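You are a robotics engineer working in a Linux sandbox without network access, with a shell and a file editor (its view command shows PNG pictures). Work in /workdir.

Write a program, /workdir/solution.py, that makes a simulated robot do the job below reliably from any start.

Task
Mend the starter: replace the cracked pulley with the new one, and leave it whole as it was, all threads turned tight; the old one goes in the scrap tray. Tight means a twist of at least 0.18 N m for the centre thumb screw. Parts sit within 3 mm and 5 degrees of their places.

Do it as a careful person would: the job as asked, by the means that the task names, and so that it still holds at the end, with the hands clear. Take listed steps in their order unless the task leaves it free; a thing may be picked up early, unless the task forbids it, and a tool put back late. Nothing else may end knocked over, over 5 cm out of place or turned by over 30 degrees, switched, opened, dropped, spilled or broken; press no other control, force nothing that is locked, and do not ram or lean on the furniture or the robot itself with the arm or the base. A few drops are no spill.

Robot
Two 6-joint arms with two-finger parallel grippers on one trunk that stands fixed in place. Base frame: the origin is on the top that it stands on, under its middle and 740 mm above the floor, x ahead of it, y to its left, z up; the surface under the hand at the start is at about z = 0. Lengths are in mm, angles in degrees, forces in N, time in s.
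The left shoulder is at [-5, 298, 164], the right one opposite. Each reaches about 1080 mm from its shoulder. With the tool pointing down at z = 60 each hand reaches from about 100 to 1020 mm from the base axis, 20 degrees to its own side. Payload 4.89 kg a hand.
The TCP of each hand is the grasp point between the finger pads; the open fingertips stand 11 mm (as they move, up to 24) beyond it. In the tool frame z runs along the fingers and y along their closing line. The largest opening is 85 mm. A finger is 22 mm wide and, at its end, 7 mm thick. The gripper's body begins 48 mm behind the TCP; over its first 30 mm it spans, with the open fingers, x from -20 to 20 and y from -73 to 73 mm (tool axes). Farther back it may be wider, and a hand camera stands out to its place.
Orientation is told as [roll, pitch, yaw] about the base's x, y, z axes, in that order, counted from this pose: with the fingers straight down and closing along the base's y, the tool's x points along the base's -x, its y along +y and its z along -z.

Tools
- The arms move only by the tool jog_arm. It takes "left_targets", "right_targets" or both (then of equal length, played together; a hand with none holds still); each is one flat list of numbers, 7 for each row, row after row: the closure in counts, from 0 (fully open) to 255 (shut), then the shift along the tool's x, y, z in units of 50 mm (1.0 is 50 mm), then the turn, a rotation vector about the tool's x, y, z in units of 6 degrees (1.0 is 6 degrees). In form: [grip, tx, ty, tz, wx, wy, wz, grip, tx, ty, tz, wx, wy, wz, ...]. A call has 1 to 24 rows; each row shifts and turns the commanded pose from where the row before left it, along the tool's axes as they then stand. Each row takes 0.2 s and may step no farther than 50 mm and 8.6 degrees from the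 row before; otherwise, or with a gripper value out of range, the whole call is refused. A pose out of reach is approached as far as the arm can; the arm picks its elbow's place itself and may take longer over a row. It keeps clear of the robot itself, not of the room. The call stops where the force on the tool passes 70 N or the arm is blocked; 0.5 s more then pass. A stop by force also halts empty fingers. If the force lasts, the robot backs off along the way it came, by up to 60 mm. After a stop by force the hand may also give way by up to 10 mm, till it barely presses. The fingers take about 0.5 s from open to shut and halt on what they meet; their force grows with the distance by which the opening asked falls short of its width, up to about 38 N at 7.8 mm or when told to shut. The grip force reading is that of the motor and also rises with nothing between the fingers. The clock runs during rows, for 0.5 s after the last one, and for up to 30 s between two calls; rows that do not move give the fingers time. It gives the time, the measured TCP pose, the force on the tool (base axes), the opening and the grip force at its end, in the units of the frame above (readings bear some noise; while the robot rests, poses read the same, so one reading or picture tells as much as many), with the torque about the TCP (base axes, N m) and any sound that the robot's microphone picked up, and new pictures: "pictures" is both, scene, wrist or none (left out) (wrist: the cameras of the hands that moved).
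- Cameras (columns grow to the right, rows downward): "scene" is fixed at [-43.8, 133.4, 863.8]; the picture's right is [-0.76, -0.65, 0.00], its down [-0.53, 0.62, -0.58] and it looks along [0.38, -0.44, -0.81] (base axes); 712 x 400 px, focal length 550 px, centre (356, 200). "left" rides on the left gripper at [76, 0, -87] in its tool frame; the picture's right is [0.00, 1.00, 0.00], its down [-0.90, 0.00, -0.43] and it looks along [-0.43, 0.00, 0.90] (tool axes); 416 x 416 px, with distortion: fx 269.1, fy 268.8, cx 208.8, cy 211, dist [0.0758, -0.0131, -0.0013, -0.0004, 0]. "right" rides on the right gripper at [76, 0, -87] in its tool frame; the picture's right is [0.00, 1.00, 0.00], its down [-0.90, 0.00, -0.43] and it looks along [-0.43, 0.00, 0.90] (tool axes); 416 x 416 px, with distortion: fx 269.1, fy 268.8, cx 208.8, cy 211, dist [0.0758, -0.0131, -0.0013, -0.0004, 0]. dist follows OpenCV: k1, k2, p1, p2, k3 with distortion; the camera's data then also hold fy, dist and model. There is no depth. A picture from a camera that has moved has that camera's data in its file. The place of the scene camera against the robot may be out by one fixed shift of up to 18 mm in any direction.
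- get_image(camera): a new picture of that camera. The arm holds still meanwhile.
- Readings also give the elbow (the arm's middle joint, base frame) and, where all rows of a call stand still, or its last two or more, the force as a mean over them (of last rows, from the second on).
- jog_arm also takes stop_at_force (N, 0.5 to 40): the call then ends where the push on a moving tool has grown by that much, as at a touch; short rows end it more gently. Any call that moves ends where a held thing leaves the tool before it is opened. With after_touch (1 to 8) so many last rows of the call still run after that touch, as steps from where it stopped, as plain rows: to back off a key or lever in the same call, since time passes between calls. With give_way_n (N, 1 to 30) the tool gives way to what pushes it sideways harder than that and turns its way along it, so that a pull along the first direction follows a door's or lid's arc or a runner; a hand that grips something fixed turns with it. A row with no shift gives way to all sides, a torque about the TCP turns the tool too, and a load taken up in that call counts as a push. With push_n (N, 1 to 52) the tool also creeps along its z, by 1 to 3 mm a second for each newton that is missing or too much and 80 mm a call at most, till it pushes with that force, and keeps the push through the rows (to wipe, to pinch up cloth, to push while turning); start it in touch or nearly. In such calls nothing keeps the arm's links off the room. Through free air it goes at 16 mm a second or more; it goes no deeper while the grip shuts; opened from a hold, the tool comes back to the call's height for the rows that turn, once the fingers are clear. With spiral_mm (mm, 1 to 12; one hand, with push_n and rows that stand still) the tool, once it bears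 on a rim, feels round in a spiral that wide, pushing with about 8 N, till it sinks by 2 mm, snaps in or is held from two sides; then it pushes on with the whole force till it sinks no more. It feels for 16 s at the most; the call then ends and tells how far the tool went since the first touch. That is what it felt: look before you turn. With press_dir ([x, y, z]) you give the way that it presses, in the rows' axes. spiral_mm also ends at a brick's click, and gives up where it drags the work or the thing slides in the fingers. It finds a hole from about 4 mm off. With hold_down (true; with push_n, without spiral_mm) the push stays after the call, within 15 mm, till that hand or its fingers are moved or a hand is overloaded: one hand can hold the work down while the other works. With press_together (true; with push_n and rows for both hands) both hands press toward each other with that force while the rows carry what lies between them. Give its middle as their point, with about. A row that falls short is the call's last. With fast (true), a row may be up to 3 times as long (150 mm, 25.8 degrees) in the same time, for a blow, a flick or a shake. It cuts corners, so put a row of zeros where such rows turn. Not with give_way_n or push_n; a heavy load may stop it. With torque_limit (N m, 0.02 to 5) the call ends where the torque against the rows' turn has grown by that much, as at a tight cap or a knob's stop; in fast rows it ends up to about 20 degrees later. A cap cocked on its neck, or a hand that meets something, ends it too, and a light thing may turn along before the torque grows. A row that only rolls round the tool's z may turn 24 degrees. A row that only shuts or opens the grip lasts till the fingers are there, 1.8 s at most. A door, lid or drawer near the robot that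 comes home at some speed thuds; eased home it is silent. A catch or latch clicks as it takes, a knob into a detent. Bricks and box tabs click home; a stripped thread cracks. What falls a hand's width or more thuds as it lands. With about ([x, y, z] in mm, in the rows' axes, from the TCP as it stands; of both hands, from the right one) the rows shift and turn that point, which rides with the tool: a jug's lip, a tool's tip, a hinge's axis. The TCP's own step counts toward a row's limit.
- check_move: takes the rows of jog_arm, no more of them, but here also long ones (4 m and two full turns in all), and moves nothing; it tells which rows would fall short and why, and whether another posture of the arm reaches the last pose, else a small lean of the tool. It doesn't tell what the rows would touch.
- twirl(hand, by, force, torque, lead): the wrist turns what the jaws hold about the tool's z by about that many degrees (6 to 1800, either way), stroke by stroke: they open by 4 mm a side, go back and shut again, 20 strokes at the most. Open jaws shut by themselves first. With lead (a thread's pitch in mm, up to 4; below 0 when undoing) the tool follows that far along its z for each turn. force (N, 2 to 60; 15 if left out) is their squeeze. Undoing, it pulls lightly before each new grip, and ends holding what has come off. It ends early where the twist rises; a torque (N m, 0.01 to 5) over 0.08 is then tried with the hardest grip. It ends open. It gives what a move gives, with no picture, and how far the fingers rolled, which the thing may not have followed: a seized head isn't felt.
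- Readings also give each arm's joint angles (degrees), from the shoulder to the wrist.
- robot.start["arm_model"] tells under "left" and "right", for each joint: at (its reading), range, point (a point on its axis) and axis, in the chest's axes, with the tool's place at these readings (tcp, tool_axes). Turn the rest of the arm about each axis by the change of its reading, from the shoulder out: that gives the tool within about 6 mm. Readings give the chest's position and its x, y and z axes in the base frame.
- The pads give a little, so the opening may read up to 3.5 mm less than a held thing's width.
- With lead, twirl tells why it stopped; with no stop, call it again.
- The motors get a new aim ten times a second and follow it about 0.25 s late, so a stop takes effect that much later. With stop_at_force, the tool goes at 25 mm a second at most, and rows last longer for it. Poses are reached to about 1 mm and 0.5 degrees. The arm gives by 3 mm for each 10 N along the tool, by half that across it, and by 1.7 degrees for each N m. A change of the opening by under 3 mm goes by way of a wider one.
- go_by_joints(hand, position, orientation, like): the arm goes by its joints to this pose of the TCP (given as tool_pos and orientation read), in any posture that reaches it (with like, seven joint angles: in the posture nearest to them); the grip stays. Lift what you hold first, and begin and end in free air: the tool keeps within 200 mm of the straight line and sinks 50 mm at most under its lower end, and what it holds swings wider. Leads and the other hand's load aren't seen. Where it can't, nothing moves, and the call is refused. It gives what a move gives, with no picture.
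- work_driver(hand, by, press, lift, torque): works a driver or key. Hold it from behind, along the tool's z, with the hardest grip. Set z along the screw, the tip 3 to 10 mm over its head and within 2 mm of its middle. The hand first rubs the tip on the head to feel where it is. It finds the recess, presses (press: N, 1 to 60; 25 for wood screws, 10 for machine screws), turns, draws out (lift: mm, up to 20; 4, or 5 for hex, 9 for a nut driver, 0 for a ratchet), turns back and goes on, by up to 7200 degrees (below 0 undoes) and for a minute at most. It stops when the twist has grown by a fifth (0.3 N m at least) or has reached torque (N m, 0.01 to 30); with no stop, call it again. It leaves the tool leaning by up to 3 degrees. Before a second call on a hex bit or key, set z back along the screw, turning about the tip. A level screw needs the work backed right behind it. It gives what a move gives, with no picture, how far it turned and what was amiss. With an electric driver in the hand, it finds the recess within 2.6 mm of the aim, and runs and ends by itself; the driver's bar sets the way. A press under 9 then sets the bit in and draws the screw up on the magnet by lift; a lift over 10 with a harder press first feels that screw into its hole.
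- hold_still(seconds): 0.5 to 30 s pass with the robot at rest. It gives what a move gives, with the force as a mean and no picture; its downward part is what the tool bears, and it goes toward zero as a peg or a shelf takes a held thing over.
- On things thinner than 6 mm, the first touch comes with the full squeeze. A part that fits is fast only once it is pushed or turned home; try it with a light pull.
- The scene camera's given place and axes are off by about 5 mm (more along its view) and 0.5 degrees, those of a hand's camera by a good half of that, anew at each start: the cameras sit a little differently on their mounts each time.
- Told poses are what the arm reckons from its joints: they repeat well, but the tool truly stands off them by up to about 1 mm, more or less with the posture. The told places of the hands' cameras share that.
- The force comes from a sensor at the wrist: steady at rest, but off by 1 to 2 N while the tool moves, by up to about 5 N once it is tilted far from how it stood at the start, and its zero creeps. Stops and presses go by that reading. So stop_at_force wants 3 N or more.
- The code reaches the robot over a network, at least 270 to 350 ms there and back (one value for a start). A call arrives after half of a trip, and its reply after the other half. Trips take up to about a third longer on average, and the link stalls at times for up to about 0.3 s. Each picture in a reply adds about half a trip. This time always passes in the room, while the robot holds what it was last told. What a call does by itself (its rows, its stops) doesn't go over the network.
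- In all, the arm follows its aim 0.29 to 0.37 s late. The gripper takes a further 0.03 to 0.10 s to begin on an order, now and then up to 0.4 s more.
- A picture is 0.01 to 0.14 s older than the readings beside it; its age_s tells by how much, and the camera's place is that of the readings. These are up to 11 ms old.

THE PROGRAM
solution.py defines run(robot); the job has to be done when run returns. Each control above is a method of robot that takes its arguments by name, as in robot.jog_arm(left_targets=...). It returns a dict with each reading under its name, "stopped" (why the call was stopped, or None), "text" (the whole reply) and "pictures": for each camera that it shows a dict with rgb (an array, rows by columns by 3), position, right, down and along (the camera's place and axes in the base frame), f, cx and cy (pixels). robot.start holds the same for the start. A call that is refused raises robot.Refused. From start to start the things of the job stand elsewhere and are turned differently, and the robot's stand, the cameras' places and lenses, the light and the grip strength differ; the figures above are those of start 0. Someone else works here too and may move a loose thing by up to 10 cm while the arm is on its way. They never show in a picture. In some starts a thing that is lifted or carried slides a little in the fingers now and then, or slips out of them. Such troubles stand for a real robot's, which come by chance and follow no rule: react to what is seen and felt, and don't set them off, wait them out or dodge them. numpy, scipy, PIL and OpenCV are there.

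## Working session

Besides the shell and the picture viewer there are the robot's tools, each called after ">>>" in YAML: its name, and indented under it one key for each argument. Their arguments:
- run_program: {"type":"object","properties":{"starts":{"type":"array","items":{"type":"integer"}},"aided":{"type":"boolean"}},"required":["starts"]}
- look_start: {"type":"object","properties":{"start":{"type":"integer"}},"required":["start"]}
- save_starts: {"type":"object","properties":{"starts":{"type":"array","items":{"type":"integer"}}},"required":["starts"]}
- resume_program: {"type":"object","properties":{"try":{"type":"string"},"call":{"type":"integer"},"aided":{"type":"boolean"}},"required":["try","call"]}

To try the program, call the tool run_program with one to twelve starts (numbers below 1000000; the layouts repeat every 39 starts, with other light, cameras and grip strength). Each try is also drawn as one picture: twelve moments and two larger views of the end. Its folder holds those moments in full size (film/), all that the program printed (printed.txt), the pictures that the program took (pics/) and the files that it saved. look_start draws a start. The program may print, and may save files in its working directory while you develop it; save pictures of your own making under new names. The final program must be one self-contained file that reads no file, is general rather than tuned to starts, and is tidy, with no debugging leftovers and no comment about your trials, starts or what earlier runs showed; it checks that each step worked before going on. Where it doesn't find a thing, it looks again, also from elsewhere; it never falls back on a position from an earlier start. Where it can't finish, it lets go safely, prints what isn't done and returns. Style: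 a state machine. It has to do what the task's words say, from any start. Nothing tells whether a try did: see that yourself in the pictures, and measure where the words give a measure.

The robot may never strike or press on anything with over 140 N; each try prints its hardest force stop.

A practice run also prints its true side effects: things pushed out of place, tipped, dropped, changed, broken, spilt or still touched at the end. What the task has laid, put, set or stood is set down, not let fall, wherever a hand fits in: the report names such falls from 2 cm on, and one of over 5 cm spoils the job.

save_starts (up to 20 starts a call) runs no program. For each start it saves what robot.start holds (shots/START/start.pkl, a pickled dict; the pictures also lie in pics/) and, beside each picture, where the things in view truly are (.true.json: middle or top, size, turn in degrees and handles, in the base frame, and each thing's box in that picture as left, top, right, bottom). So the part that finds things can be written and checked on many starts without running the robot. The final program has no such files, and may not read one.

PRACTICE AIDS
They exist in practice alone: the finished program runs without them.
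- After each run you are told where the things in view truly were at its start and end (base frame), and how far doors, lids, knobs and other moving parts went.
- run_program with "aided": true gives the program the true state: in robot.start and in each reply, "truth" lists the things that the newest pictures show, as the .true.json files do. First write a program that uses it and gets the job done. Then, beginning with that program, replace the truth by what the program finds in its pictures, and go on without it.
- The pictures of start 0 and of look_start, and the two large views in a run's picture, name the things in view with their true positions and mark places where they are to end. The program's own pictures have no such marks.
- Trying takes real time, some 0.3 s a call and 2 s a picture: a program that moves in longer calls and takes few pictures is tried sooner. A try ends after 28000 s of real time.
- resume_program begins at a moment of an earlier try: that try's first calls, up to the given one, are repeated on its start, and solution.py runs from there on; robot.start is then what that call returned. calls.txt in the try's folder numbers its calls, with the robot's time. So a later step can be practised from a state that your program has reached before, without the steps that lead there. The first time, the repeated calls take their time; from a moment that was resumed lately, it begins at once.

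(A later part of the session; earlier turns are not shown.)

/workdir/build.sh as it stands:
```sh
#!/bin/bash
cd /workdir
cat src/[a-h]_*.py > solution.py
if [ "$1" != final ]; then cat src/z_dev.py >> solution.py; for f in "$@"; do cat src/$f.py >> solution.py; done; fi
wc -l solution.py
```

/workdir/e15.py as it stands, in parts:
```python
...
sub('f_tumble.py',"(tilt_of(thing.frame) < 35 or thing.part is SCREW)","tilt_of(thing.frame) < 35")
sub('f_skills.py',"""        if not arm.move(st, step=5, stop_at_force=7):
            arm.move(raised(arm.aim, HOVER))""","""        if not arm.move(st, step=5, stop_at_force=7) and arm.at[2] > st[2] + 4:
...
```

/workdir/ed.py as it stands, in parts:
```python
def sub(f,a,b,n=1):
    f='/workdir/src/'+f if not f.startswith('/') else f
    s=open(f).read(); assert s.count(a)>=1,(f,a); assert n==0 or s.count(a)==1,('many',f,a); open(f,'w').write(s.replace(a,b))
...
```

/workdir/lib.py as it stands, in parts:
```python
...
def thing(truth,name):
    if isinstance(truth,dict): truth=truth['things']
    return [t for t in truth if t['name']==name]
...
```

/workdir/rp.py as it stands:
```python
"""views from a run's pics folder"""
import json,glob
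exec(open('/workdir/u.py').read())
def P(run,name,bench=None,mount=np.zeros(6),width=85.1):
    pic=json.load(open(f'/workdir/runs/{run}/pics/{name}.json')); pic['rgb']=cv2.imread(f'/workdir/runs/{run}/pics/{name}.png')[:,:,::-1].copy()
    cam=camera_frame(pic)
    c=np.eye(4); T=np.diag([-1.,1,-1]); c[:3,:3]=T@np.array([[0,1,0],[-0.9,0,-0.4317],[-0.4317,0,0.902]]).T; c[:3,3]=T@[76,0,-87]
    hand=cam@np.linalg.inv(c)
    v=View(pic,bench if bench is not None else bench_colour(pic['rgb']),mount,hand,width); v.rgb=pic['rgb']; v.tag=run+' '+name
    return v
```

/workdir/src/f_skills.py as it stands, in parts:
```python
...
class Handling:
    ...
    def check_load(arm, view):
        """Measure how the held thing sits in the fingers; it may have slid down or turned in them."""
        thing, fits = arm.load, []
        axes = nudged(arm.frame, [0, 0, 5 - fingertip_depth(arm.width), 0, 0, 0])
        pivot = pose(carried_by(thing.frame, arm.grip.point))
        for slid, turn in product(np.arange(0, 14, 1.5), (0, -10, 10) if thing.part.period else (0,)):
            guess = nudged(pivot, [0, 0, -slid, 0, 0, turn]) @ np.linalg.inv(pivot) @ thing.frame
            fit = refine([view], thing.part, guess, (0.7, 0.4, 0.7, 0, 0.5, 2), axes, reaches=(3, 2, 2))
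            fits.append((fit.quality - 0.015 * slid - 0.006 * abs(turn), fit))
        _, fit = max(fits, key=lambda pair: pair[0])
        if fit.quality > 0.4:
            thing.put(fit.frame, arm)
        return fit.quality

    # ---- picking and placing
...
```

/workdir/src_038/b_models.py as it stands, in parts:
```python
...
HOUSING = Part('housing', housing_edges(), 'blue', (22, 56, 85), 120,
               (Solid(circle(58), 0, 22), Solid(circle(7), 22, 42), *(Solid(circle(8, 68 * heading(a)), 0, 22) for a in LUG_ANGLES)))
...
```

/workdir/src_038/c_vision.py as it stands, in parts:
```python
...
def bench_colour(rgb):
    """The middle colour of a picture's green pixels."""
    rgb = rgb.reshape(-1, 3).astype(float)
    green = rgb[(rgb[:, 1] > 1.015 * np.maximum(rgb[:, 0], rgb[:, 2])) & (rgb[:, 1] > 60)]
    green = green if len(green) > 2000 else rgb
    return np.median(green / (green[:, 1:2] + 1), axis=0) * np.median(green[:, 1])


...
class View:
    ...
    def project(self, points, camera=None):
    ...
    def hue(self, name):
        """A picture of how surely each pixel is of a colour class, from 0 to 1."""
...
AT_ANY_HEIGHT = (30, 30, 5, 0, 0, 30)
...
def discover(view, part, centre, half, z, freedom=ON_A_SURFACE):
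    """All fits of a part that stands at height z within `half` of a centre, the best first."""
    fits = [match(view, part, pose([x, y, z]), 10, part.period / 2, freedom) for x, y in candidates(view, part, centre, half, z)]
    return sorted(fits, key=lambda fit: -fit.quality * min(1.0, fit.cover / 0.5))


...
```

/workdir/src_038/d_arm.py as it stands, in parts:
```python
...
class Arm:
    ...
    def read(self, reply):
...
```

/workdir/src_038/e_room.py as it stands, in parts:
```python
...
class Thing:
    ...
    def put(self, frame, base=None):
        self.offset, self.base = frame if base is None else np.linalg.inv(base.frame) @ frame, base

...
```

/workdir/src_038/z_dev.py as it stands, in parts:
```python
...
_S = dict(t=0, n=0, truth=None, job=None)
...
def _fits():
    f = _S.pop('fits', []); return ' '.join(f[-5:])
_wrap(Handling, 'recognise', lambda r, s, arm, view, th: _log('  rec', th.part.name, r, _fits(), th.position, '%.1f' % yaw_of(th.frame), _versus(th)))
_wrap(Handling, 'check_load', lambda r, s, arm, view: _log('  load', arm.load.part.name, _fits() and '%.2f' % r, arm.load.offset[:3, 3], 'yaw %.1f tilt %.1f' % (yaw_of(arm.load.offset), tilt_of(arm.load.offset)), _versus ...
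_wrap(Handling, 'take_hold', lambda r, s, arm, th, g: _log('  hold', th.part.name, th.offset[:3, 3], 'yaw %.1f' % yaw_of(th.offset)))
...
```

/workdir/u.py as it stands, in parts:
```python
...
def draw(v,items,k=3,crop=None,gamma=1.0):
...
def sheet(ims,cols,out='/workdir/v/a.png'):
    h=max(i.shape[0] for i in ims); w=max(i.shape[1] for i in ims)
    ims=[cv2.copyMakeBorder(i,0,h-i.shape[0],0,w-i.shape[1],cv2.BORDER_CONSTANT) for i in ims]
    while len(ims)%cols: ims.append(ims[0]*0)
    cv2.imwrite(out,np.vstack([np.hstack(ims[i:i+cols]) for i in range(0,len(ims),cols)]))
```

```bash
cd /workdir && cat > /tmp/e.py <<'E'
exec(open('/workdir/ed.py').read())
sub('f_skills.py','''            thing.put(fit.frame, arm)
        return fit.quality
''','''            thing.put(fit.frame, arm)
''')
sub('z_dev.py',"_fits() and '%.2f' % r,","max(_S.pop('fits'))[:4],")
E
python3 /tmp/e.py; ./build.sh final && python3 /tmp/unused.py && ./build.sh && rm -rf src_039 && cp -r src src_039 && python3 -c "print([n%39 for n in (2005,2010,2014,2030,2035,2045)])"
```

```text
1821 solution.py
once: ['__post_init__']
attrs set()
undefined set()
1921 solution.py
[16, 21, 25, 2, 7, 17]
```

>>> run_program:
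  starts: [2005,2010,2014,2030,2035,2045]
  aided: true

```text
start 2005: the program ran to its end; ended at 550 s after 279 calls; force stops 0; side effects: none; picture: runs/039_start2005/film.png
truly, at the start (base frame, mm): recoil starter housing middle [262.0, -284.0, 24.0], turned -83.0 degrees; new pulley middle [197.0, -118.0, 16.0], turned 89.0 degrees; starter pawl middle [253.0, -278.0, 39.0], turned 97.0 degrees; friction plate middle [272.0, -282.0, 47.0], turned -83.0 degrees; centre thumb screw middle [272.0, -282.0, 50.0], turned -83.0 degrees; cracked pulley middle [272.0, -282.0, 28.0], turned -83.0 degrees; scrap top [260.0, -490.0, 4.0], turned -90.0 degrees; screw stand middle [345.0, -80.0, 10.0], turned -90.0 degrees; case thumb nut middle [379.0, 125.0, 8.0], turned -90.0 degrees; case thumb nut middle [317.0, 125.0, 8.0], turned -90.0 degrees; upper handle shell middle [273.0, -1068.0, 7.0], turned -86.0 degrees; scrap tray middle [260.0, -490.0, 14.0], turned -90.0 degrees; throttle lockout lever middle [118.0, -1036.0, 10.0], turned -84.0 degrees; leaflet middle [530.0, -389.0, 133.0], turned -76.0 degrees; gear case cover middle [362.0, 277.0, 22.0], turned -90.0 degrees
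truly, at the end (base frame, mm): recoil starter housing middle [262.0, -284.0, 24.0], turned -84.0 degrees; new pulley middle [272.0, -283.0, 28.0], turned 96.0 degrees; starter pawl middle [254.0, -278.0, 39.0], turned 96.0 degrees; friction plate middle [272.0, -282.0, 47.0], turned -99.0 degrees; centre thumb screw middle [272.0, -282.0, 50.0], turned 169.0 degrees; cracked pulley middle [260.0, -490.0, 20.0], turned -165.0 degrees; scrap top [260.0, -490.0, 4.0], turned -90.0 degrees; scrap tray middle [260.0, -490.0, 14.0], turned -90.0 degrees; leaflet middle [530.0, -389.0, 133.0], turned -76.0 degrees
The starter is mended, and the old pulley is in the scrap tray.

start 2010: the program ran to its end; ended at 674 s after 356 calls; force stops 0; side effects: none; picture: runs/039_start2010/film.png
truly, at the start (base frame, mm): recoil starter housing middle [305.0, -320.0, 24.0], turned -90.0 degrees; new pulley middle [199.0, -113.0, 16.0], turned 137.0 degrees; friction plate middle [315.0, -320.0, 47.0], turned -90.0 degrees; centre thumb screw middle [315.0, -320.0, 50.0], turned -90.0 degrees; cracked pulley middle [315.0, -320.0, 28.0], turned -90.0 degrees; scrap top [310.0, -540.0, 4.0], turned -90.0 degrees; leaflet middle [571.0, -363.0, 133.0], turned -96.0 degrees; screw stand middle [395.0, -130.0, 10.0], turned -90.0 degrees; scrap tray middle [310.0, -540.0, 14.0], turned -90.0 degrees; case thumb nut middle [429.0, 75.0, 8.0], turned -90.0 degrees; case thumb nut middle [367.0, 75.0, 8.0], turned -90.0 degrees; case thumb nut middle [305.0, 75.0, 8.0], turned -90.0 degrees; grease stopper middle [305.0, 185.0, 17.0], turned -90.0 degrees; gear case cover middle [412.0, 227.0, 22.0], turned -90.0 degrees
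truly, at the end (base frame, mm): recoil starter housing middle [304.0, -318.0, 24.0], turned -90.0 degrees; new pulley middle [314.0, -318.0, 28.0], turned 90.0 degrees; starter pawl middle [331.0, -324.0, 39.0], turned -91.0 degrees; friction plate middle [314.0, -318.0, 47.0], turned -90.0 degrees; centre thumb screw middle [314.0, -318.0, 50.0], turned -174.0 degrees; cracked pulley middle [310.0, -540.0, 20.0], turned -90.0 degrees; scrap top [310.0, -540.0, 4.0], turned -90.0 degrees; scrap tray middle [310.0, -540.0, 14.0], turned -90.0 degrees; gear case cover middle [412.0, 227.0, 22.0], turned -90.0 degrees; leaflet middle [571.0, -363.0, 133.0], turned -96.0 degrees; dowel pin middle [305.0, 240.0, 16.0], turned -90.0 degrees; grease stopper middle [305.0, 185.0, 17.0], turned -90.0 degrees; pin block middle [305.0, 240.0, 7.0], turned -90.0 degrees; case thumb nut middle [429.0, 75.0, 8.0], turned -90.0 degrees; case thumb nut middle [367.0, 75.0, 8.0], turned -90.0 degrees; case thumb nut middle [305.0, 75.0, 8.0], turned -90.0 degrees
scrap_pulley: the cracked pulley slipped out of the fingers
scrap_pulley: the cracked pulley slipped out of the fingers
The starter is mended, and the old pulley is in the scrap tray.

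start 2014: the program ran to its end; ended at 779 s after 415 calls; force stops 0; side effects: none; picture: runs/039_start2014/film.png
truly, at the start (base frame, mm): recoil starter housing middle [305.0, -320.0, 24.0], turned -90.0 degrees; starter pawl middle [333.0, -327.0, 39.0], turned -90.0 degrees; friction plate middle [315.0, -320.0, 47.0], turned -90.0 degrees; centre thumb screw middle [315.0, -320.0, 50.0], turned -90.0 degrees; cracked pulley middle [315.0, -320.0, 28.0], turned -90.0 degrees; scrap top [310.0, -540.0, 4.0], turned -90.0 degrees; leaflet middle [571.0, -395.0, 133.0], turned -81.0 degrees; scrap tray middle [310.0, -540.0, 14.0], turned -90.0 degrees; screw stand middle [395.0, -130.0, 10.0], turned -90.0 degrees; case thumb nut middle [429.0, 75.0, 8.0], turned -90.0 degrees; case thumb nut middle [367.0, 75.0, 8.0], turned -90.0 degrees; case thumb nut middle [305.0, 75.0, 8.0], turned -90.0 degrees
truly, at the end (base frame, mm): recoil starter housing middle [303.0, -322.0, 24.0], turned -91.0 degrees; new pulley middle [313.0, -323.0, 28.0], turned 90.0 degrees; starter pawl middle [295.0, -316.0, 39.0], turned 89.0 degrees; friction plate middle [313.0, -323.0, 47.0], turned -91.0 degrees; centre thumb screw middle [313.0, -322.0, 50.0], turned 163.0 degrees; cracked pulley middle [310.0, -542.0, 20.0], turned -91.0 degrees; scrap top [310.0, -540.0, 4.0], turned -90.0 degrees; scrap tray middle [310.0, -540.0, 14.0], turned -90.0 degrees; leaflet middle [571.0, -395.0, 133.0], turned -81.0 degrees; gear case cover middle [412.0, 227.0, 22.0], turned -90.0 degrees; leaflet middle [627.0, 500.0, 133.0], turned -90.0 degrees
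remove_pulley: the cracked pulley slipped out of the fingers
fit_pulley: the new pulley slipped out of the fingers
The starter is mended, and the old pulley is in the scrap tray.

start 2030: the program ran to its end; ended at 630 s after 304 calls; force stops 0; side effects: none; picture: runs/039_start2030/film.png
truly, at the start (base frame, mm): recoil starter housing middle [205.0, -420.0, 24.0], turned -90.0 degrees; friction plate middle [215.0, -420.0, 47.0], turned -90.0 degrees; centre thumb screw middle [215.0, -420.0, 50.0], turned -90.0 degrees; cracked pulley middle [215.0, -420.0, 28.0], turned -90.0 degrees; scrap top [210.0, -640.0, 4.0], turned -90.0 degrees; case thumb nut middle [329.0, -25.0, 8.0], turned -90.0 degrees; gear case cover middle [312.0, 127.0, 22.0], turned -90.0 degrees; screw stand middle [295.0, -230.0, 10.0], turned -90.0 degrees; pin block middle [205.0, 140.0, 7.0], turned -90.0 degrees; scrap tray middle [210.0, -640.0, 14.0], turned -90.0 degrees; throttle lockout lever middle [68.0, -1186.0, 10.0], turned -84.0 degrees; upper handle shell middle [223.0, -1218.0, 7.0], turned -86.0 degrees; leaflet middle [472.0, -412.0, 133.0], turned -87.0 degrees
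truly, at the end (base frame, mm): recoil starter housing middle [205.0, -421.0, 24.0], turned -89.0 degrees; new pulley middle [215.0, -421.0, 28.0], turned -89.0 degrees; starter pawl middle [233.0, -427.0, 39.0], turned -88.0 degrees; friction plate middle [215.0, -421.0, 47.0], turned -89.0 degrees; centre thumb screw middle [215.0, -421.0, 50.0], turned -170.0 degrees; cracked pulley middle [210.0, -643.0, 20.0], turned -90.0 degrees; scrap top [210.0, -640.0, 4.0], turned -90.0 degrees; scrap tray middle [210.0, -640.0, 14.0], turned -90.0 degrees; leaflet middle [527.0, 400.0, 133.0], turned -90.0 degrees; leaflet middle [472.0, -412.0, 133.0], turned -87.0 degrees; gear case cover middle [312.0, 127.0, 22.0], turned -90.0 degrees; gear case base middle [269.0, 402.0, 31.0], turned -90.0 degrees; pin block middle [205.0, 140.0, 7.0], turned -90.0 degrees
The starter is mended, and the old pulley is in the scrap tray.

start 2035: the program ran to its end; ended at 544 s after 276 calls; force stops 0; side effects: none; picture: runs/039_start2035/film.png
truly, at the start (base frame, mm): recoil starter housing middle [305.0, -320.0, 24.0], turned -90.0 degrees; new pulley middle [143.0, -118.0, 16.0], turned 161.0 degrees; starter pawl middle [332.0, -327.0, 39.0], turned -90.0 degrees; friction plate middle [315.0, -320.0, 47.0], turned -90.0 degrees; centre thumb screw middle [315.0, -320.0, 50.0], turned -90.0 degrees; cracked pulley middle [315.0, -320.0, 28.0], turned -90.0 degrees; scrap top [310.0, -540.0, 4.0], turned -90.0 degrees; scrap tray middle [310.0, -540.0, 14.0], turned -90.0 degrees; leaflet middle [598.0, -326.0, 133.0], turned -97.0 degrees; screw stand middle [395.0, -130.0, 10.0], turned -90.0 degrees; case thumb nut middle [367.0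, 75.0, 8.0], turned -90.0 degrees; case thumb nut middle [429.0, 75.0, 8.0], turned -90.0 degrees; case thumb nut middle [305.0, 75.0, 8.0], turned -90.0 degrees; grease stopper middle [305.0, 185.0, 17.0], turned -90.0 degrees; gear case cover middle [412.0, 227.0, 22.0], turned -90.0 degrees; pin block middle [305.0, 240.0, 7.0], turned -90.0 degrees
truly, at the end (base frame, mm): recoil starter housing middle [304.0, -320.0, 24.0], turned -90.0 degrees; new pulley middle [314.0, -320.0, 28.0], turned 90.0 degrees; starter pawl middle [331.0, -327.0, 39.0], turned -91.0 degrees; friction plate middle [314.0, -320.0, 47.0], turned -90.0 degrees; centre thumb screw middle [314.0, -320.0, 50.0], turned 176.0 degrees; cracked pulley middle [309.0, -541.0, 20.0], turned -90.0 degrees; scrap top [310.0, -540.0, 4.0], turned -90.0 degrees; scrap tray middle [310.0, -540.0, 14.0], turned -90.0 degrees; gear case cover middle [412.0, 227.0, 22.0], turned -90.0 degrees; grease stopper middle [305.0, 185.0, 17.0], turned -90.0 degrees; pin block middle [305.0, 240.0, 7.0], turned -90.0 degrees; leaflet middle [627.0, 500.0, 133.0], turned -90.0 degrees; leaflet middle [598.0, -326.0, 133.0], turned -97.0 degrees; case thumb nut middle [305.0, 75.0, 8.0], turned -90.0 degrees; gear case base middle [369.0, 502.0, 31.0], turned -90.0 degrees
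The starter is mended, and the old pulley is in the scrap tray.

start 2045: the program ran to its end; ended at 536 s after 277 calls; force stops 0; side effects: none; picture: runs/039_start2045/film.png
truly, at the start (base frame, mm): recoil starter housing middle [255.0, -370.0, 24.0], turned -90.0 degrees; new pulley middle [88.0, -214.0, 16.0], turned -134.0 degrees; friction plate middle [265.0, -370.0, 47.0], turned -90.0 degrees; cracked pulley middle [265.0, -370.0, 28.0], turned -90.0 degrees; scrap top [260.0, -590.0, 4.0], turned -90.0 degrees; case thumb nut middle [379.0, 25.0, 8.0], turned -90.0 degrees; screw stand middle [345.0, -180.0, 10.0], turned -90.0 degrees; gear case cover middle [362.0, 177.0, 22.0], turned -90.0 degrees; leaflet middle [482.0, -404.0, 133.0], turned -89.0 degrees; scrap tray middle [260.0, -590.0, 14.0], turned -90.0 degrees
truly, at the end (base frame, mm): recoil starter housing middle [254.0, -370.0, 24.0], turned -90.0 degrees; new pulley middle [264.0, -369.0, 28.0], turned -90.0 degrees; starter pawl middle [281.0, -376.0, 39.0], turned -91.0 degrees; friction plate middle [263.0, -370.0, 47.0], turned -164.0 degrees; centre thumb screw middle [264.0, -370.0, 50.0], turned 158.0 degrees; cracked pulley middle [260.0, -590.0, 20.0], turned -90.0 degrees; scrap top [260.0, -590.0, 4.0], turned -90.0 degrees; scrap tray middle [260.0, -590.0, 14.0], turned -90.0 degrees; leaflet middle [482.0, -404.0, 133.0], turned -89.0 degrees; leaflet middle [577.0, 450.0, 133.0], turned -90.0 degrees; gear case base middle [319.0, 452.0, 31.0], turned -90.0 degrees
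The starter is mended, and the old pulley is in the scrap tray.
```

```bash
cd /workdir && python3 s.py 039; grep -B8 -A3 "TROUBLE" runs/039_start2010/log.txt | grep -v chk | cut -c1-220; grep -B7 -A1 "TROUBLE" runs/039_start2014/log.txt | grep -v chk | cut -c1-220
```

```text
== start2005 t=550 chk 2 last scrap_pulley
    184 slide friction q0.62 [ 0.7  0.1 -1. ] tilt 0.4 ERR [-0.3  0.6] z-0.5 yaw 0.0 tilt 0
    275 fit_pawls wiggle
    476 0.27 [0.08, 0.08, 0.1, 0.13, 0.14, 0.16, 0.19, 0.22, 0.29] wound 2212
    522 cracked pulley turn 15 lean -12 [250.2 7.6 36.8 0. -12. -74.8]
== start2010 t=674 chk 0 last scrap_pulley
    162 slide thumb q1.00 [-0.2  0.1 -2.3] tilt 0.2 ERR [0.7 0.2] z0.8 yaw 0.0 tilt 0
    188 slide friction q0.69 [-0.2  0.1 -2.6] tilt 0.5 ERR [-0.1  0.1] z1.3 yaw 0.0 tilt 0
    276 fit_pawls wiggle
    461 0.25 [0.07, 0.09, 0.09, 0.13, 0.16, 0.25] wound 2196
    522 T:scrap_pulley the cracked pulley slipped out of the fingers
    576 ready True tilt 0 1.00/0.55 1.00/0.55 1.00/0.55 1.00/0.48
    576   loc cracked_pulley v54 q0.66 [311.6 -43. 16.4] tilt 0 ERR [-0.4 1. 0.4] {[312, -44, 16], T0}
    592 T:scrap_pulley the cracked pulley slipped out of the fingers
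    646 ready True tilt 0 1.00/0.55 1.00/0.53 1.00/0.55 1.00/0.46
    646   loc cracked_pulley v63 q0.67 [311.4 -41. 16.5] tilt 0 ERR [-0.6 1. 0.5] {[312, -42, 16], T0}
    664 slide cracked q0.64 [0.6 0.  0.7] tilt 0.2 ERR [0.1 1.3] z0.7 yaw 0.5 tilt 0
== start2014 t=779 chk 0 last scrap_pulley
    171 slide thumb q1.00 [ 0.4  0.1 -1.4] tilt 0.2 ERR [-1.2 -0.4] z-1.3 yaw 0.0 tilt 0
    224 T:remove_pulley the cracked pulley slipped out of the fingers
    260 ready False tilt 0
    260   loc cracked_pulley v25 q0.75 [ 313.3 -321.1 30.5] tilt 0 ERR [-0.7 -0.1 2.5] {[314, -321, 28], T0}
    273 picked w 56.0/56.9 lean -0 -> -0 in hand [ 0.2 -0. 1.8]
    287 set down [ 290. -165.1 83.7 -0. -0.1 -15.1]
    313 ready True tilt 0 0.86/0.59 1.00/0.60 1.00/0.58 0.90/0.59
    313   loc cracked_pulley v29 q0.68 [ 290.5 -165.4 16.8] tilt 0 ERR [-0.5 -0.4 0.8] {[291, -165, 16], T0}
    335 T:fit_pulley the new pulley slipped out of the fingers
    391 ready False tilt 0
    391   loc new_pulley v40 q0.55 [ 313.2 -321.4 29.4] tilt 0 ERR [-0.8 -0.4 1.4] {[314, -321, 28], T0}
    404 picked w 56.4/56.8 lean 0 -> -0 in hand [-0.3 -0. 1.6]
    418 set down [ 154.8 -184.6 81.8 0.1 0.2 -195.1]
    446 ready True tilt 0 1.00/0.58 1.00/0.58 1.00/0.58 1.00/0.57
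    446   loc new_pulley v44 q0.52 [ 154.7 -185. 17.6] tilt 0 ERR [-1.3 0. 1.6] {[156, -185, 16], T0}
    706 0.27 [0.05, 0.07, 0.09, 0.12, 0.17, 0.19, 0.18, 0.14, 0.2, 0.27] wound 2230
    769 slide cracked q0.65 [-1.1  0.   0.1] tilt 0.3 ERR [ 0.4 -0.6] z1.2 yaw 0.1 tilt 0
== start2030 t=630 chk 6 last scrap_pulley
    202 stow_screw wiggle
    222 slide friction q0.69 [ 0.3  0.1 -0.2] tilt 0.2 ERR [-1.1 -0.6] z-0.5 yaw 0.0 tilt 0
    294 pawl turn 74 lean -12 [ 188.6 -106.6 50.2 0. -12. -15.8]
    327 fit_pawls wiggle
    554 0.27 [0.05, 0.04, 0.07, 0.11, 0.13, 0.18, 0.15, 0.21, 0.24, 0.28] wound 2213
    620 scrap_pulley err scrap tray ERR [ 0.1 -1.7] z0.0 yaw 0.0 tilt 0
    628 scrap_pulley err cracked pulley ERR [-0.1  2. ] z0.0 yaw 0.0 tilt 0
== start2035 t=544 chk 0 last scrap_pulley
    470 0.24 [0.06, 0.07, 0.1, 0.11, 0.16, 0.19, 0.25, 0.26] wound 2203
    534 slide cracked q0.64 [-0.8  0.2  0.1] tilt 0.2 ERR [-0.4 -0.5] z0.3 yaw 0.6 tilt 0
== start2045 t=536 chk 0 last scrap_pulley
    185 slide friction q0.56 [ 0.6 -0.1 -0.4] tilt 0.2 ERR [-0.3 -1.1] z0.0 yaw 0.0 tilt 0
    276 fit_pawls wiggle
    350 slide thumb q0.61 [ 0.3 -0.1  0.3] tilt 0.1 ERR [ 0.3 -0.1] z0.7 yaw 0.0 tilt 0
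    465 0.27 [0.06, 0.09, 0.1, 0.14, 0.17, 0.21, 0.23, 0.27] wound 2209
    526 slide cracked q0.61 [-0.1  0.3  0.7] tilt 0.0 ERR [1.2 0.2] z1.1 yaw 0.0 tilt 0
 511.2   look 46 right [309.1 -43.1  80.5  -0.3   0.1 -91. ]
 511.2   rec cracked pulley True 1.00/0.83 [309.8 -44.    0. ] -91.4 ERR [-0.2  1. ] z0.0 yaw -0.4 tilt 0
 513.2     jog r 2  [309.7, -44.0, 64.8] [0.2, -0.2, -91.5] F [-0.1, 0.3, 0.3] Mz 0.01 w 72.2 0.1 
 515.5     jog r 7 {'stop_at_force': 7} [309.9, -44.0, 35.1] [0.2, -0.2, -91.5] F [0.1, 0.1, 0.0] Mz -0.01 w 72.2 0.0 
 517.5     jog r 4  [310.1, -44.1, 35.6] [0.0, 0.0, -91.5] F [0.4, 0.0, 0.7] Mz 0.0 w 56.9 32.9 
 517.5   hold cracked pulley [ -0.1   0.  -35.6] yaw 0.1
 519.3     jog r 4 {'stop_at_force': 10} [309.6, -44.1, 47.5] [-0.2, 0.1, -91.5] F [-0.2, 0.4, -1.2] Mz -0.03 w 56.9 33.2 
 522.2     jog r 17  [309.6, -137.3, 97.1] [0.2, 0.6, -90.4] F [-0.1, 0.3, -0.3] Mz 0.0 w 49.1 0.0 stopped in row 8 (right hand): the held thing left the tool; the commanded pose is now the measured one
 522.2 TROUBLE scrap_pulley the cracked pulley slipped out of the fingers
 522.2   end scrap_pulley cpu 0.2
 522.2 STATE find_fallen
 525.5     jog r 8  [310.8, -60.1, 200.6] [0.0, 0.3, -90.4] F [0.0, 0.0, -0.5] Mz -0.01 w 85.0 0.1 
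--
 581.0   look 55 right [311.5 -42.1  79.6   0.   -0.2 -91.1]
 581.0   rec cracked pulley True 1.00/0.83 [311.4 -43.    0. ] -91.4 ERR [-0.6  1. ] z0.0 yaw -0.4 tilt 0
 582.8     jog r 2  [312.0, -43.0, 64.8] [0.0, -0.2, -91.1] F [-0.1, 0.2, 0.2] Mz 0.01 w 72.5 0.1 
 585.2     jog r 7 {'stop_at_force': 7} [311.3, -43.1, 34.9] [0.0, -0.2, -91.1] F [0.0, 0.2, -0.3] Mz 0.0 w 72.5 0.0 
 587.4     jog r 4  [311.4, -43.2, 35.3] [0.2, 0.2, -91.1] F [-0.1, 0.2, 0.3] Mz -0.02 w 56.9 32.7 
 587.4   hold cracked pulley [ -0.1  -0.1 -35.3] yaw -0.3
 589.2     jog r 4 {'stop_at_force': 10} [311.6, -42.6, 46.7] [0.2, 0.3, -91.1] F [-0.2, 0.2, -1.5] Mz -0.02 w 56.9 33.6 
 592.1     jog r 17  [311.7, -166.3, 100.7] [0.0, 0.7, -91.1] F [0.5, 0.8, -0.4] Mz 0.03 w 49.5 0.0 stopped in row 7 (right hand): the held thing left the tool; the commanded pose is now the measured one
 592.1 TROUBLE scrap_pulley the cracked pulley slipped out of the fingers
 592.1   end scrap_pulley cpu 0.2
 592.1 STATE find_fallen
 595.4     jog r 8  [312.1, -72.7, 200.1] [0.1, 0.2, -91.0] F [0.3, -0.1, -0.6] Mz -0.01 w 85.0 0.1 
 214.8   rec housing True 0.02/0.67 0.12/0.92 0.92/1.00 0.86/0.68 0.97/0.80 [ 313.4 -320.5    3. ] -90.0 ERR [-0.6 -0.5] z0.0 yaw 0.0 tilt 0
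 214.8   rec cracked pulley True 0.79/0.83 [ 313.7 -320.4   12. ] -90.1 ERR [-0.3 -0.4] z0.0 yaw -0.1 tilt 0
 216.7     jog l 2  [313.8, -320.4, 76.8] [-0.2, 0.0, -165.1] F [0.3, -0.1, -0.1] Mz 0.01 w 71.6 0.0 
 219.1     jog l 7 {'stop_at_force': 7} [313.7, -320.1, 46.8] [-0.2, 0.0, -165.1] F [0.2, -0.3, 0.4] Mz 0.0 w 71.6 0.0 
 221.1     jog l 4  [313.6, -320.2, 47.1] [0.1, 0.3, -165.1] F [0.4, -0.4, 0.1] Mz -0.01 w 56.4 33.1 
 221.1   hold cracked pulley [  0.2  -0.  -35.1] yaw 75.0
 223.7     jog l 4 {'stop_at_force': 10} [313.6, -320.1, 59.3] [0.2, 0.3, -165.1] F [-0.1, 0.0, -0.4] Mz -0.01 w 48.8 0.2 stopped in row 4 (left hand): the held thing left the tool; the commanded pose is now the measured
 223.7 TROUBLE remove_pulley the cracked pulley slipped out of the fingers
 223.7   end remove_pulley cpu 0.2
--
 326.1   hold new pulley [  0.   0. -35.] yaw -60.0
 327.9     jog l 4 {'stop_at_force': 10} [179.7, -122.9, 47.2] [0.0, 0.0, 143.7] F [0.3, -0.4, -1.3] Mz -0.01 w 56.4 33.4 
 331.8     jog l 10  [313.5, -320.1, 91.2] [-0.2, -0.1, 150.1] F [0.2, -0.5, -0.9] Mz -0.01 w 56.4 33.0 
 331.8   look 32 left [ 313.2 -320.2   91.3   -0.2   -0.  -210. ]
 331.8   load new pulley 1.00 [ -0.2   0.1 -34.5] yaw -59.9 tilt 0.1 ERR [-0.6 -0.3] z0.8 yaw 0.2 tilt 0
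 331.8   rec housing True 1.00/0.44 [ 313.4 -321.2    3. ] -89.9 ERR [-0.6 -0.2] z0.0 yaw 0.1 tilt 0
 334.8     jog l 4 {'stop_at_force': 7} [312.5, -320.8, 83.4] [-0.2, -0.1, 150.0] F [0.3, 0.1, -0.4] Mz 0.0 w 48.8 0.0 stopped in row 4 (left hand): the held thing left the tool; the commanded pose is now the measured on
 334.8 TROUBLE fit_pulley the new pulley slipped out of the fingers
 334.8   end fit_pulley cpu 0.4
```

```bash
cd /workdir && diff -r src src_039 && ./build.sh final && python3 /tmp/unused.py && grep -nE "truth|open\(|pickle|imwrite|imread|DEBUG|TODO|start [0-9]|trial|sleep|development" solution.py; cp solution.py final_040.py; md5sum solution.py
```

```text
1821 solution.py
once: ['__post_init__']
attrs set()
undefined set()
cf9a682edb6afa815f216a9f43bff4c3  solution.py
```

>>> run_program:
  starts: [34,35,36,37,38]
  aided: false

```text
start 34: the program ran to its end; ended at 738 s after 395 calls; force stops 0; side effects: none; picture: runs/040_start34/film.png
truly, at the start (base frame, mm): recoil starter housing middle [205.0, -420.0, 24.0], turned -90.0 degrees; new pulley middle [64.0, -181.0, 16.0], turned 145.0 degrees; friction plate middle [215.0, -420.0, 47.0], turned -90.0 degrees; centre thumb screw middle [215.0, -420.0, 50.0], turned -90.0 degrees; cracked pulley middle [215.0, -420.0, 28.0], turned -90.0 degrees; scrap top [210.0, -640.0, 4.0], turned -90.0 degrees; throttle lockout lever middle [68.0, -1186.0, 10.0], turned -84.0 degrees; scrap tray middle [210.0, -640.0, 14.0], turned -90.0 degrees; upper handle shell middle [223.0, -1218.0, 7.0], turned -86.0 degrees
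truly, at the end (base frame, mm): recoil starter housing middle [206.0, -419.0, 24.0], turned -90.0 degrees; new pulley middle [217.0, -419.0, 28.0], turned 90.0 degrees; starter pawl middle [234.0, -426.0, 39.0], turned -91.0 degrees; starter pawl middle [199.0, -412.0, 39.0], turned 89.0 degrees; friction plate middle [217.0, -419.0, 47.0], turned -125.0 degrees; centre thumb screw middle [216.0, -419.0, 50.0], turned 150.0 degrees; cracked pulley middle [210.0, -641.0, 20.0], turned 180.0 degrees; scrap top [210.0, -640.0, 4.0], turned -90.0 degrees; scrap tray middle [210.0, -640.0, 14.0], turned -90.0 degrees; leaflet middle [527.0, 400.0, 133.0], turned -90.0 degrees; leaflet middle [462.0, -374.0, 133.0], turned -84.0 degrees; gear case base middle [269.0, 402.0, 31.0], turned -90.0 degrees
scrap_pulley: the cracked pulley slipped out of the fingers
The starter is mended, and the old pulley is in the scrap tray.

start 35: the program ran to its end; ended at 575 s after 303 calls; force stops 0; side effects: none; picture: runs/040_start35/film.png
truly, at the start (base frame, mm): recoil starter housing middle [305.0, -232.0, 24.0], turned -91.0 degrees; new pulley middle [216.0, 1.0, 16.0], turned -108.0 degrees; starter pawl middle [297.0, -225.0, 39.0], turned 89.0 degrees; friction plate middle [315.0, -232.0, 47.0], turned -91.0 degrees; centre thumb screw middle [315.0, -232.0, 50.0], turned -91.0 degrees; cracked pulley middle [315.0, -232.0, 28.0], turned -91.0 degrees; screw stand middle [395.0, -30.0, 10.0], turned -90.0 degrees; case thumb nut middle [367.0, 175.0, 8.0], turned -90.0 degrees; case thumb nut middle [429.0, 175.0, 8.0], turned -90.0 degrees; case thumb nut middle [305.0, 175.0, 8.0], turned -90.0 degrees; leaflet middle [623.0, -254.0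, 133.0], turned -91.0 degrees; scrap tray middle [310.0, -440.0, 14.0], turned -90.0 degrees
truly, at the end (base frame, mm): recoil starter housing middle [306.0, -232.0, 24.0], turned -91.0 degrees; new pulley middle [317.0, -232.0, 28.0], turned -91.0 degrees; starter pawl middle [299.0, -225.0, 39.0], turned 90.0 degrees; friction plate middle [316.0, -232.0, 47.0], turned -95.0 degrees; centre thumb screw middle [316.0, -232.0, 50.0], turned 174.0 degrees; cracked pulley middle [309.0, -442.0, 20.0], turned -90.0 degrees; scrap top [310.0, -440.0, 4.0], turned -90.0 degrees; scrap tray middle [310.0, -440.0, 14.0], turned -90.0 degrees; gear case cover middle [412.0, 327.0, 22.0], turned -90.0 degrees; case thumb nut middle [429.0, 175.0, 8.0], turned -90.0 degrees; case thumb nut middle [367.0, 175.0, 8.0], turned -90.0 degrees; grease stopper middle [305.0, 285.0, 17.0], turned -90.0 degrees; pin block middle [305.0, 340.0, 7.0], turned -90.0 degrees; leaflet middle [623.0, -254.0, 133.0], turned -91.0 degrees; case thumb nut middle [305.0, 175.0, 8.0], turned -90.0 degrees; leaflet middle [627.0, 600.0, 133.0], turned -90.0 degrees
fit_plate: the friction plate slipped out of the fingers
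The starter is mended, and the old pulley is in the scrap tray.

start 36: the program ran to its end; ended at 552 s after 280 calls; force stops 0; side effects: none; picture: runs/040_start36/film.png
truly, at the start (base frame, mm): recoil starter housing middle [305.0, -320.0, 24.0], turned -90.0 degrees; new pulley middle [287.0, -98.0, 16.0], turned -53.0 degrees; starter pawl middle [297.0, -313.0, 39.0], turned 90.0 degrees; friction plate middle [315.0, -320.0, 47.0], turned -90.0 degrees; centre thumb screw middle [315.0, -320.0, 50.0], turned -90.0 degrees; cracked pulley middle [315.0, -320.0, 28.0], turned -90.0 degrees; scrap top [310.0, -540.0, 4.0], turned -90.0 degrees; screw stand middle [395.0, -130.0, 10.0], turned -90.0 degrees; case thumb nut middle [367.0, 75.0, 8.0], turned -90.0 degrees; case thumb nut middle [429.0, 75.0, 8.0], turned -90.0 degrees; case thumb nut middle [305.0, 75.0, 8.0], turned -90.0 degrees; scrap tray middle [310.0, -540.0, 14.0], turned -90.0 degrees; leaflet middle [579.0, -350.0, 133.0], turned -101.0 degrees; grease stopper middle [305.0, 185.0, 17.0], turned -90.0 degrees; gear case cover middle [412.0, 227.0, 22.0], turned -90.0 degrees; pin block middle [305.0, 240.0, 7.0], turned -90.0 degrees
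truly, at the end (base frame, mm): recoil starter housing middle [303.0, -318.0, 24.0], turned -90.0 degrees; new pulley middle [313.0, -318.0, 28.0], turned -89.0 degrees; starter pawl middle [331.0, -325.0, 39.0], turned -91.0 degrees; starter pawl middle [295.0, -312.0, 39.0], turned 91.0 degrees; friction plate middle [313.0, -318.0, 47.0], turned -90.0 degrees; centre thumb screw middle [313.0, -318.0, 50.0], turned 175.0 degrees; cracked pulley middle [311.0, -541.0, 20.0], turned -90.0 degrees; scrap top [310.0, -540.0, 4.0], turned -90.0 degrees; scrap tray middle [310.0, -540.0, 14.0], turned -90.0 degrees; leaflet middle [579.0, -350.0, 133.0], turned -101.0 degrees; pin block middle [305.0, 240.0, 7.0], turned -90.0 degrees; leaflet middle [627.0, 500.0, 133.0], turned -90.0 degrees; gear case base middle [369.0, 502.0, 31.0], turned -90.0 degrees
The starter is mended, and the old pulley is in the scrap tray.

start 37: the program ran to its end; ended at 523 s after 276 calls; force stops 0; side effects: none; picture: runs/040_start37/film.png
truly, at the start (base frame, mm): recoil starter housing middle [255.0, -270.0, 24.0], turned -90.0 degrees; friction plate middle [265.0, -270.0, 47.0], turned -90.0 degrees; centre thumb screw middle [265.0, -270.0, 50.0], turned -90.0 degrees; cracked pulley middle [265.0, -270.0, 28.0], turned -90.0 degrees; scrap top [260.0, -490.0, 4.0], turned -90.0 degrees; leaflet middle [470.0, -409.0, 133.0], turned -85.0 degrees; screw stand middle [345.0, -80.0, 10.0], turned -90.0 degrees; scrap tray middle [260.0, -490.0, 14.0], turned -90.0 degrees; case thumb nut middle [379.0, 125.0, 8.0], turned -90.0 degrees; case thumb nut middle [317.0, 125.0, 8.0], turned -90.0 degrees; case thumb nut middle [255.0, 125.0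, 8.0], turned -90.0 degrees; grease stopper middle [255.0, 235.0, 17.0], turned -90.0 degrees; gear case cover middle [362.0, 277.0, 22.0], turned -90.0 degrees
truly, at the end (base frame, mm): recoil starter housing middle [254.0, -270.0, 24.0], turned -90.0 degrees; new pulley middle [264.0, -269.0, 28.0], turned -90.0 degrees; starter pawl middle [246.0, -263.0, 39.0], turned 90.0 degrees; friction plate middle [264.0, -270.0, 47.0], turned -90.0 degrees; centre thumb screw middle [264.0, -270.0, 50.0], turned 174.0 degrees; cracked pulley middle [259.0, -492.0, 20.0], turned -165.0 degrees; scrap top [260.0, -490.0, 4.0], turned -90.0 degrees; scrap tray middle [260.0, -490.0, 14.0], turned -90.0 degrees; leaflet middle [470.0, -409.0, 133.0], turned -85.0 degrees; gear case cover middle [362.0, 277.0, 22.0], turned -90.0 degrees; case thumb nut middle [379.0, 125.0, 8.0], turned -90.0 degrees; case thumb nut middle [317.0, 125.0, 8.0], turned -90.0 degrees; leaflet middle [577.0, 550.0, 133.0], turned -90.0 degrees; pin block middle [255.0, 290.0, 7.0], turned -90.0 degrees
The starter is mended, and the old pulley is in the scrap tray.

start 38: the program ran to its end; ended at 688 s after 380 calls; force stops 0; side effects: none; picture: runs/040_start38/film.png
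truly, at the start (base frame, mm): recoil starter housing middle [305.0, -320.0, 24.0], turned -90.0 degrees; new pulley middle [280.0, -42.0, 16.0], turned 109.0 degrees; friction plate middle [315.0, -320.0, 47.0], turned -90.0 degrees; centre thumb screw middle [315.0, -320.0, 50.0], turned -90.0 degrees; cracked pulley middle [315.0, -320.0, 28.0], turned -90.0 degrees; scrap top [310.0, -540.0, 4.0], turned -90.0 degrees; screw stand middle [395.0, -130.0, 10.0], turned -90.0 degrees; leaflet middle [578.0, -348.0, 133.0], turned -93.0 degrees; case thumb nut middle [429.0, 75.0, 8.0], turned -90.0 degrees; scrap tray middle [310.0, -540.0, 14.0], turned -90.0 degrees; gear case cover middle [412.0, 227.0, 22.0], turned -90.0 degrees
truly, at the end (base frame, mm): recoil starter housing middle [308.0, -320.0, 24.0], turned -91.0 degrees; new pulley middle [318.0, -321.0, 28.0], turned 90.0 degrees; starter pawl middle [301.0, -314.0, 39.0], turned 91.0 degrees; friction plate middle [318.0, -320.0, 47.0], turned -58.0 degrees; centre thumb screw middle [318.0, -320.0, 50.0], turned -173.0 degrees; cracked pulley middle [311.0, -540.0, 20.0], turned -91.0 degrees; scrap top [310.0, -540.0, 4.0], turned -90.0 degrees; scrap tray middle [310.0, -540.0, 14.0], turned -90.0 degrees; gear case cover middle [412.0, 227.0, 22.0], turned -90.0 degrees; leaflet middle [578.0, -348.0, 133.0], turned -93.0 degrees; grease stopper middle [305.0, 185.0, 17.0], turned -90.0 degrees; leaflet middle [627.0, 500.0, 133.0], turned -90.0 degrees; pin block middle [305.0, 240.0, 7.0], turned -90.0 degrees; case thumb nut middle [429.0, 75.0, 8.0], turned -90.0 degrees; case thumb nut middle [367.0, 75.0, 8.0], turned -90.0 degrees; case thumb nut middle [305.0, 75.0, 8.0], turned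 -90.0 degrees
fit_plate: the friction plate slipped out of the fingers
fit_pawls: the pawl does not sit right
The starter is mended, and the old pulley is in the scrap tray.
```

```bash
cd /workdir && cat > ver.py <<'E'
"""for each run: the last picture with the open starter, and the last of the left hand"""
import sys,os
exec(open('/workdir/rp.py').read())
ims=[]
for run in sys.argv[1:]:
    run=os.path.basename(run); names=[os.path.basename(f)[:-4] for f in sorted(glob.glob(f'runs/{run}/pics/*_left.png'))]
    b=bench_colour(P(run,names[1]).rgb); last=P(run,names[-1],b,width=36)
    H=discover(last,HOUSING,last.hand[:3,3],40,3,AT_ANY_HEIGHT)[0].frame; c=H[:3,3]+[0,0,35]
    best=None
    for n in names[-9:]:
        v=P(run,n,b,width=38); px=v.project(c)
        if not (40<px[0]<376 and 40<px[1]<376): continue
        x,y=px.astype(int); red=v.hue('red')[max(0,y-50):y+50,max(0,x-50):x+50]>0.5
        k,_,st,_=cv2.connectedComponentsWithStats(red.astype(np.uint8))
        brass=(v.hue('brass')[max(0,y-30):y+60,max(0,x-30):x+30]>0.5).mean()
        if (st[1:,4]>150).sum()>=2 and brass<0.1: best=v
    row=[draw(v,[],k=2,crop=(c,75)) for v in (best or last,last)]
    r=P(run,os.path.basename(sorted(glob.glob(f'runs/{run}/pics/*_right.png'))[-1])[:-4]); row.append(cv2.resize(r.rgb[:,:,::-1],(300,300)))
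    ims.append(np.vstack(row))
sheet(ims,5)
E
python3 ver.py runs/040_*
```

```text
(no output)
```

View /workdir/v/a.png

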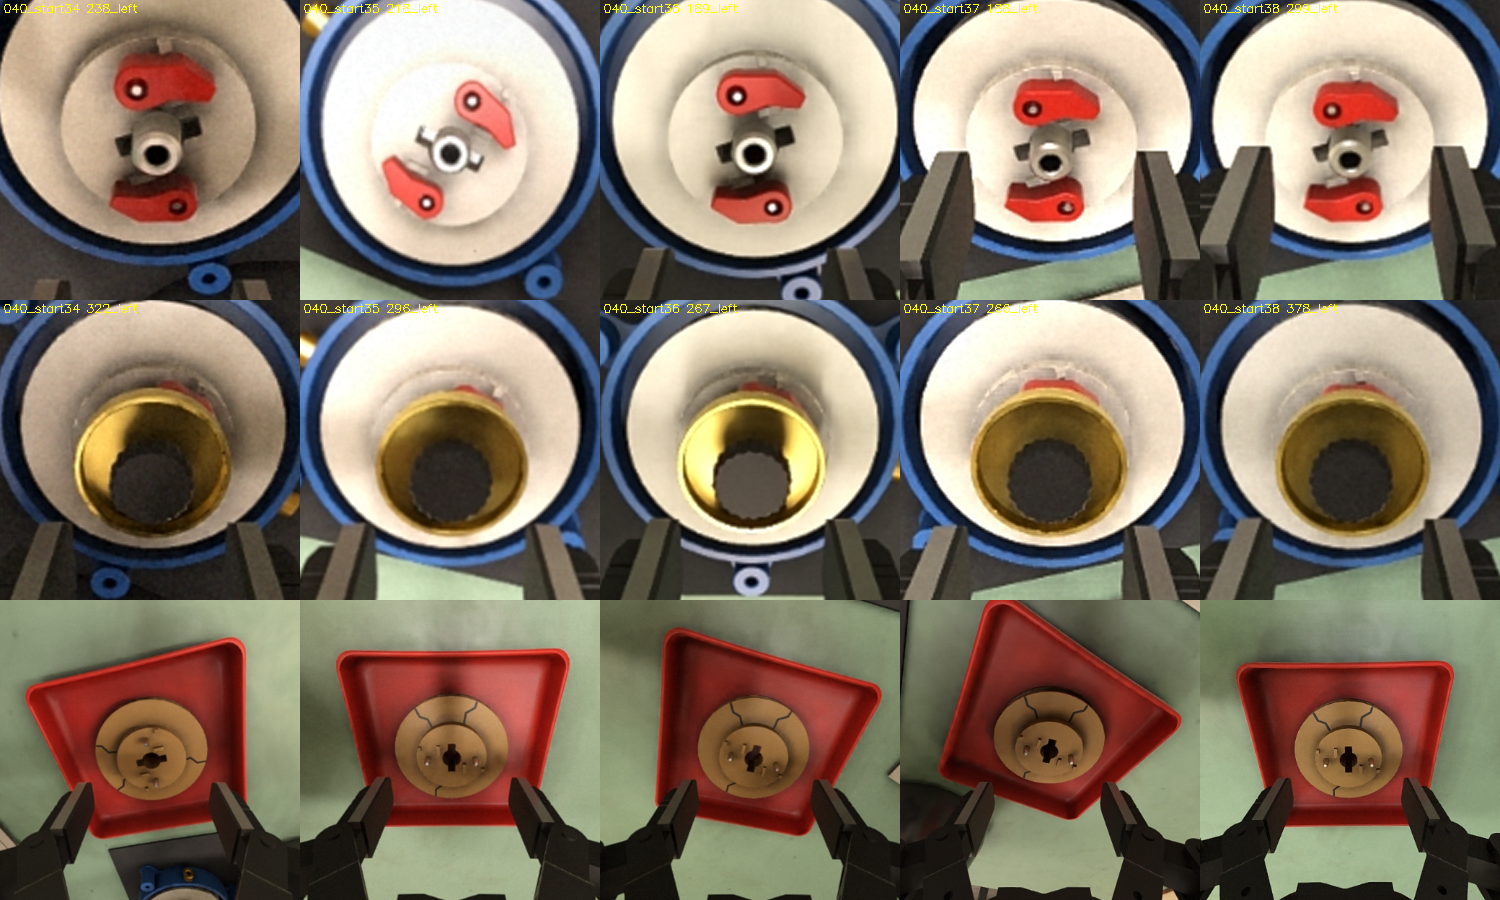

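```bash
cd /workdir && md5sum solution.py final_040.py && wc -l solution.py && ls runs | tail -8 && for d in runs/*; do echo -n "$(basename $d) "; done | tr ' ' '\n' | grep -E '5003|5012|5019|5026|5037' | head
```

```text
cf9a682edb6afa815f216a9f43bff4c3  solution.py
cf9a682edb6afa815f216a9f43bff4c3  final_040.py
1821 solution.py
039_start2030
039_start2035
039_start2045
040_start34
040_start35
040_start36
040_start37
040_start38
```

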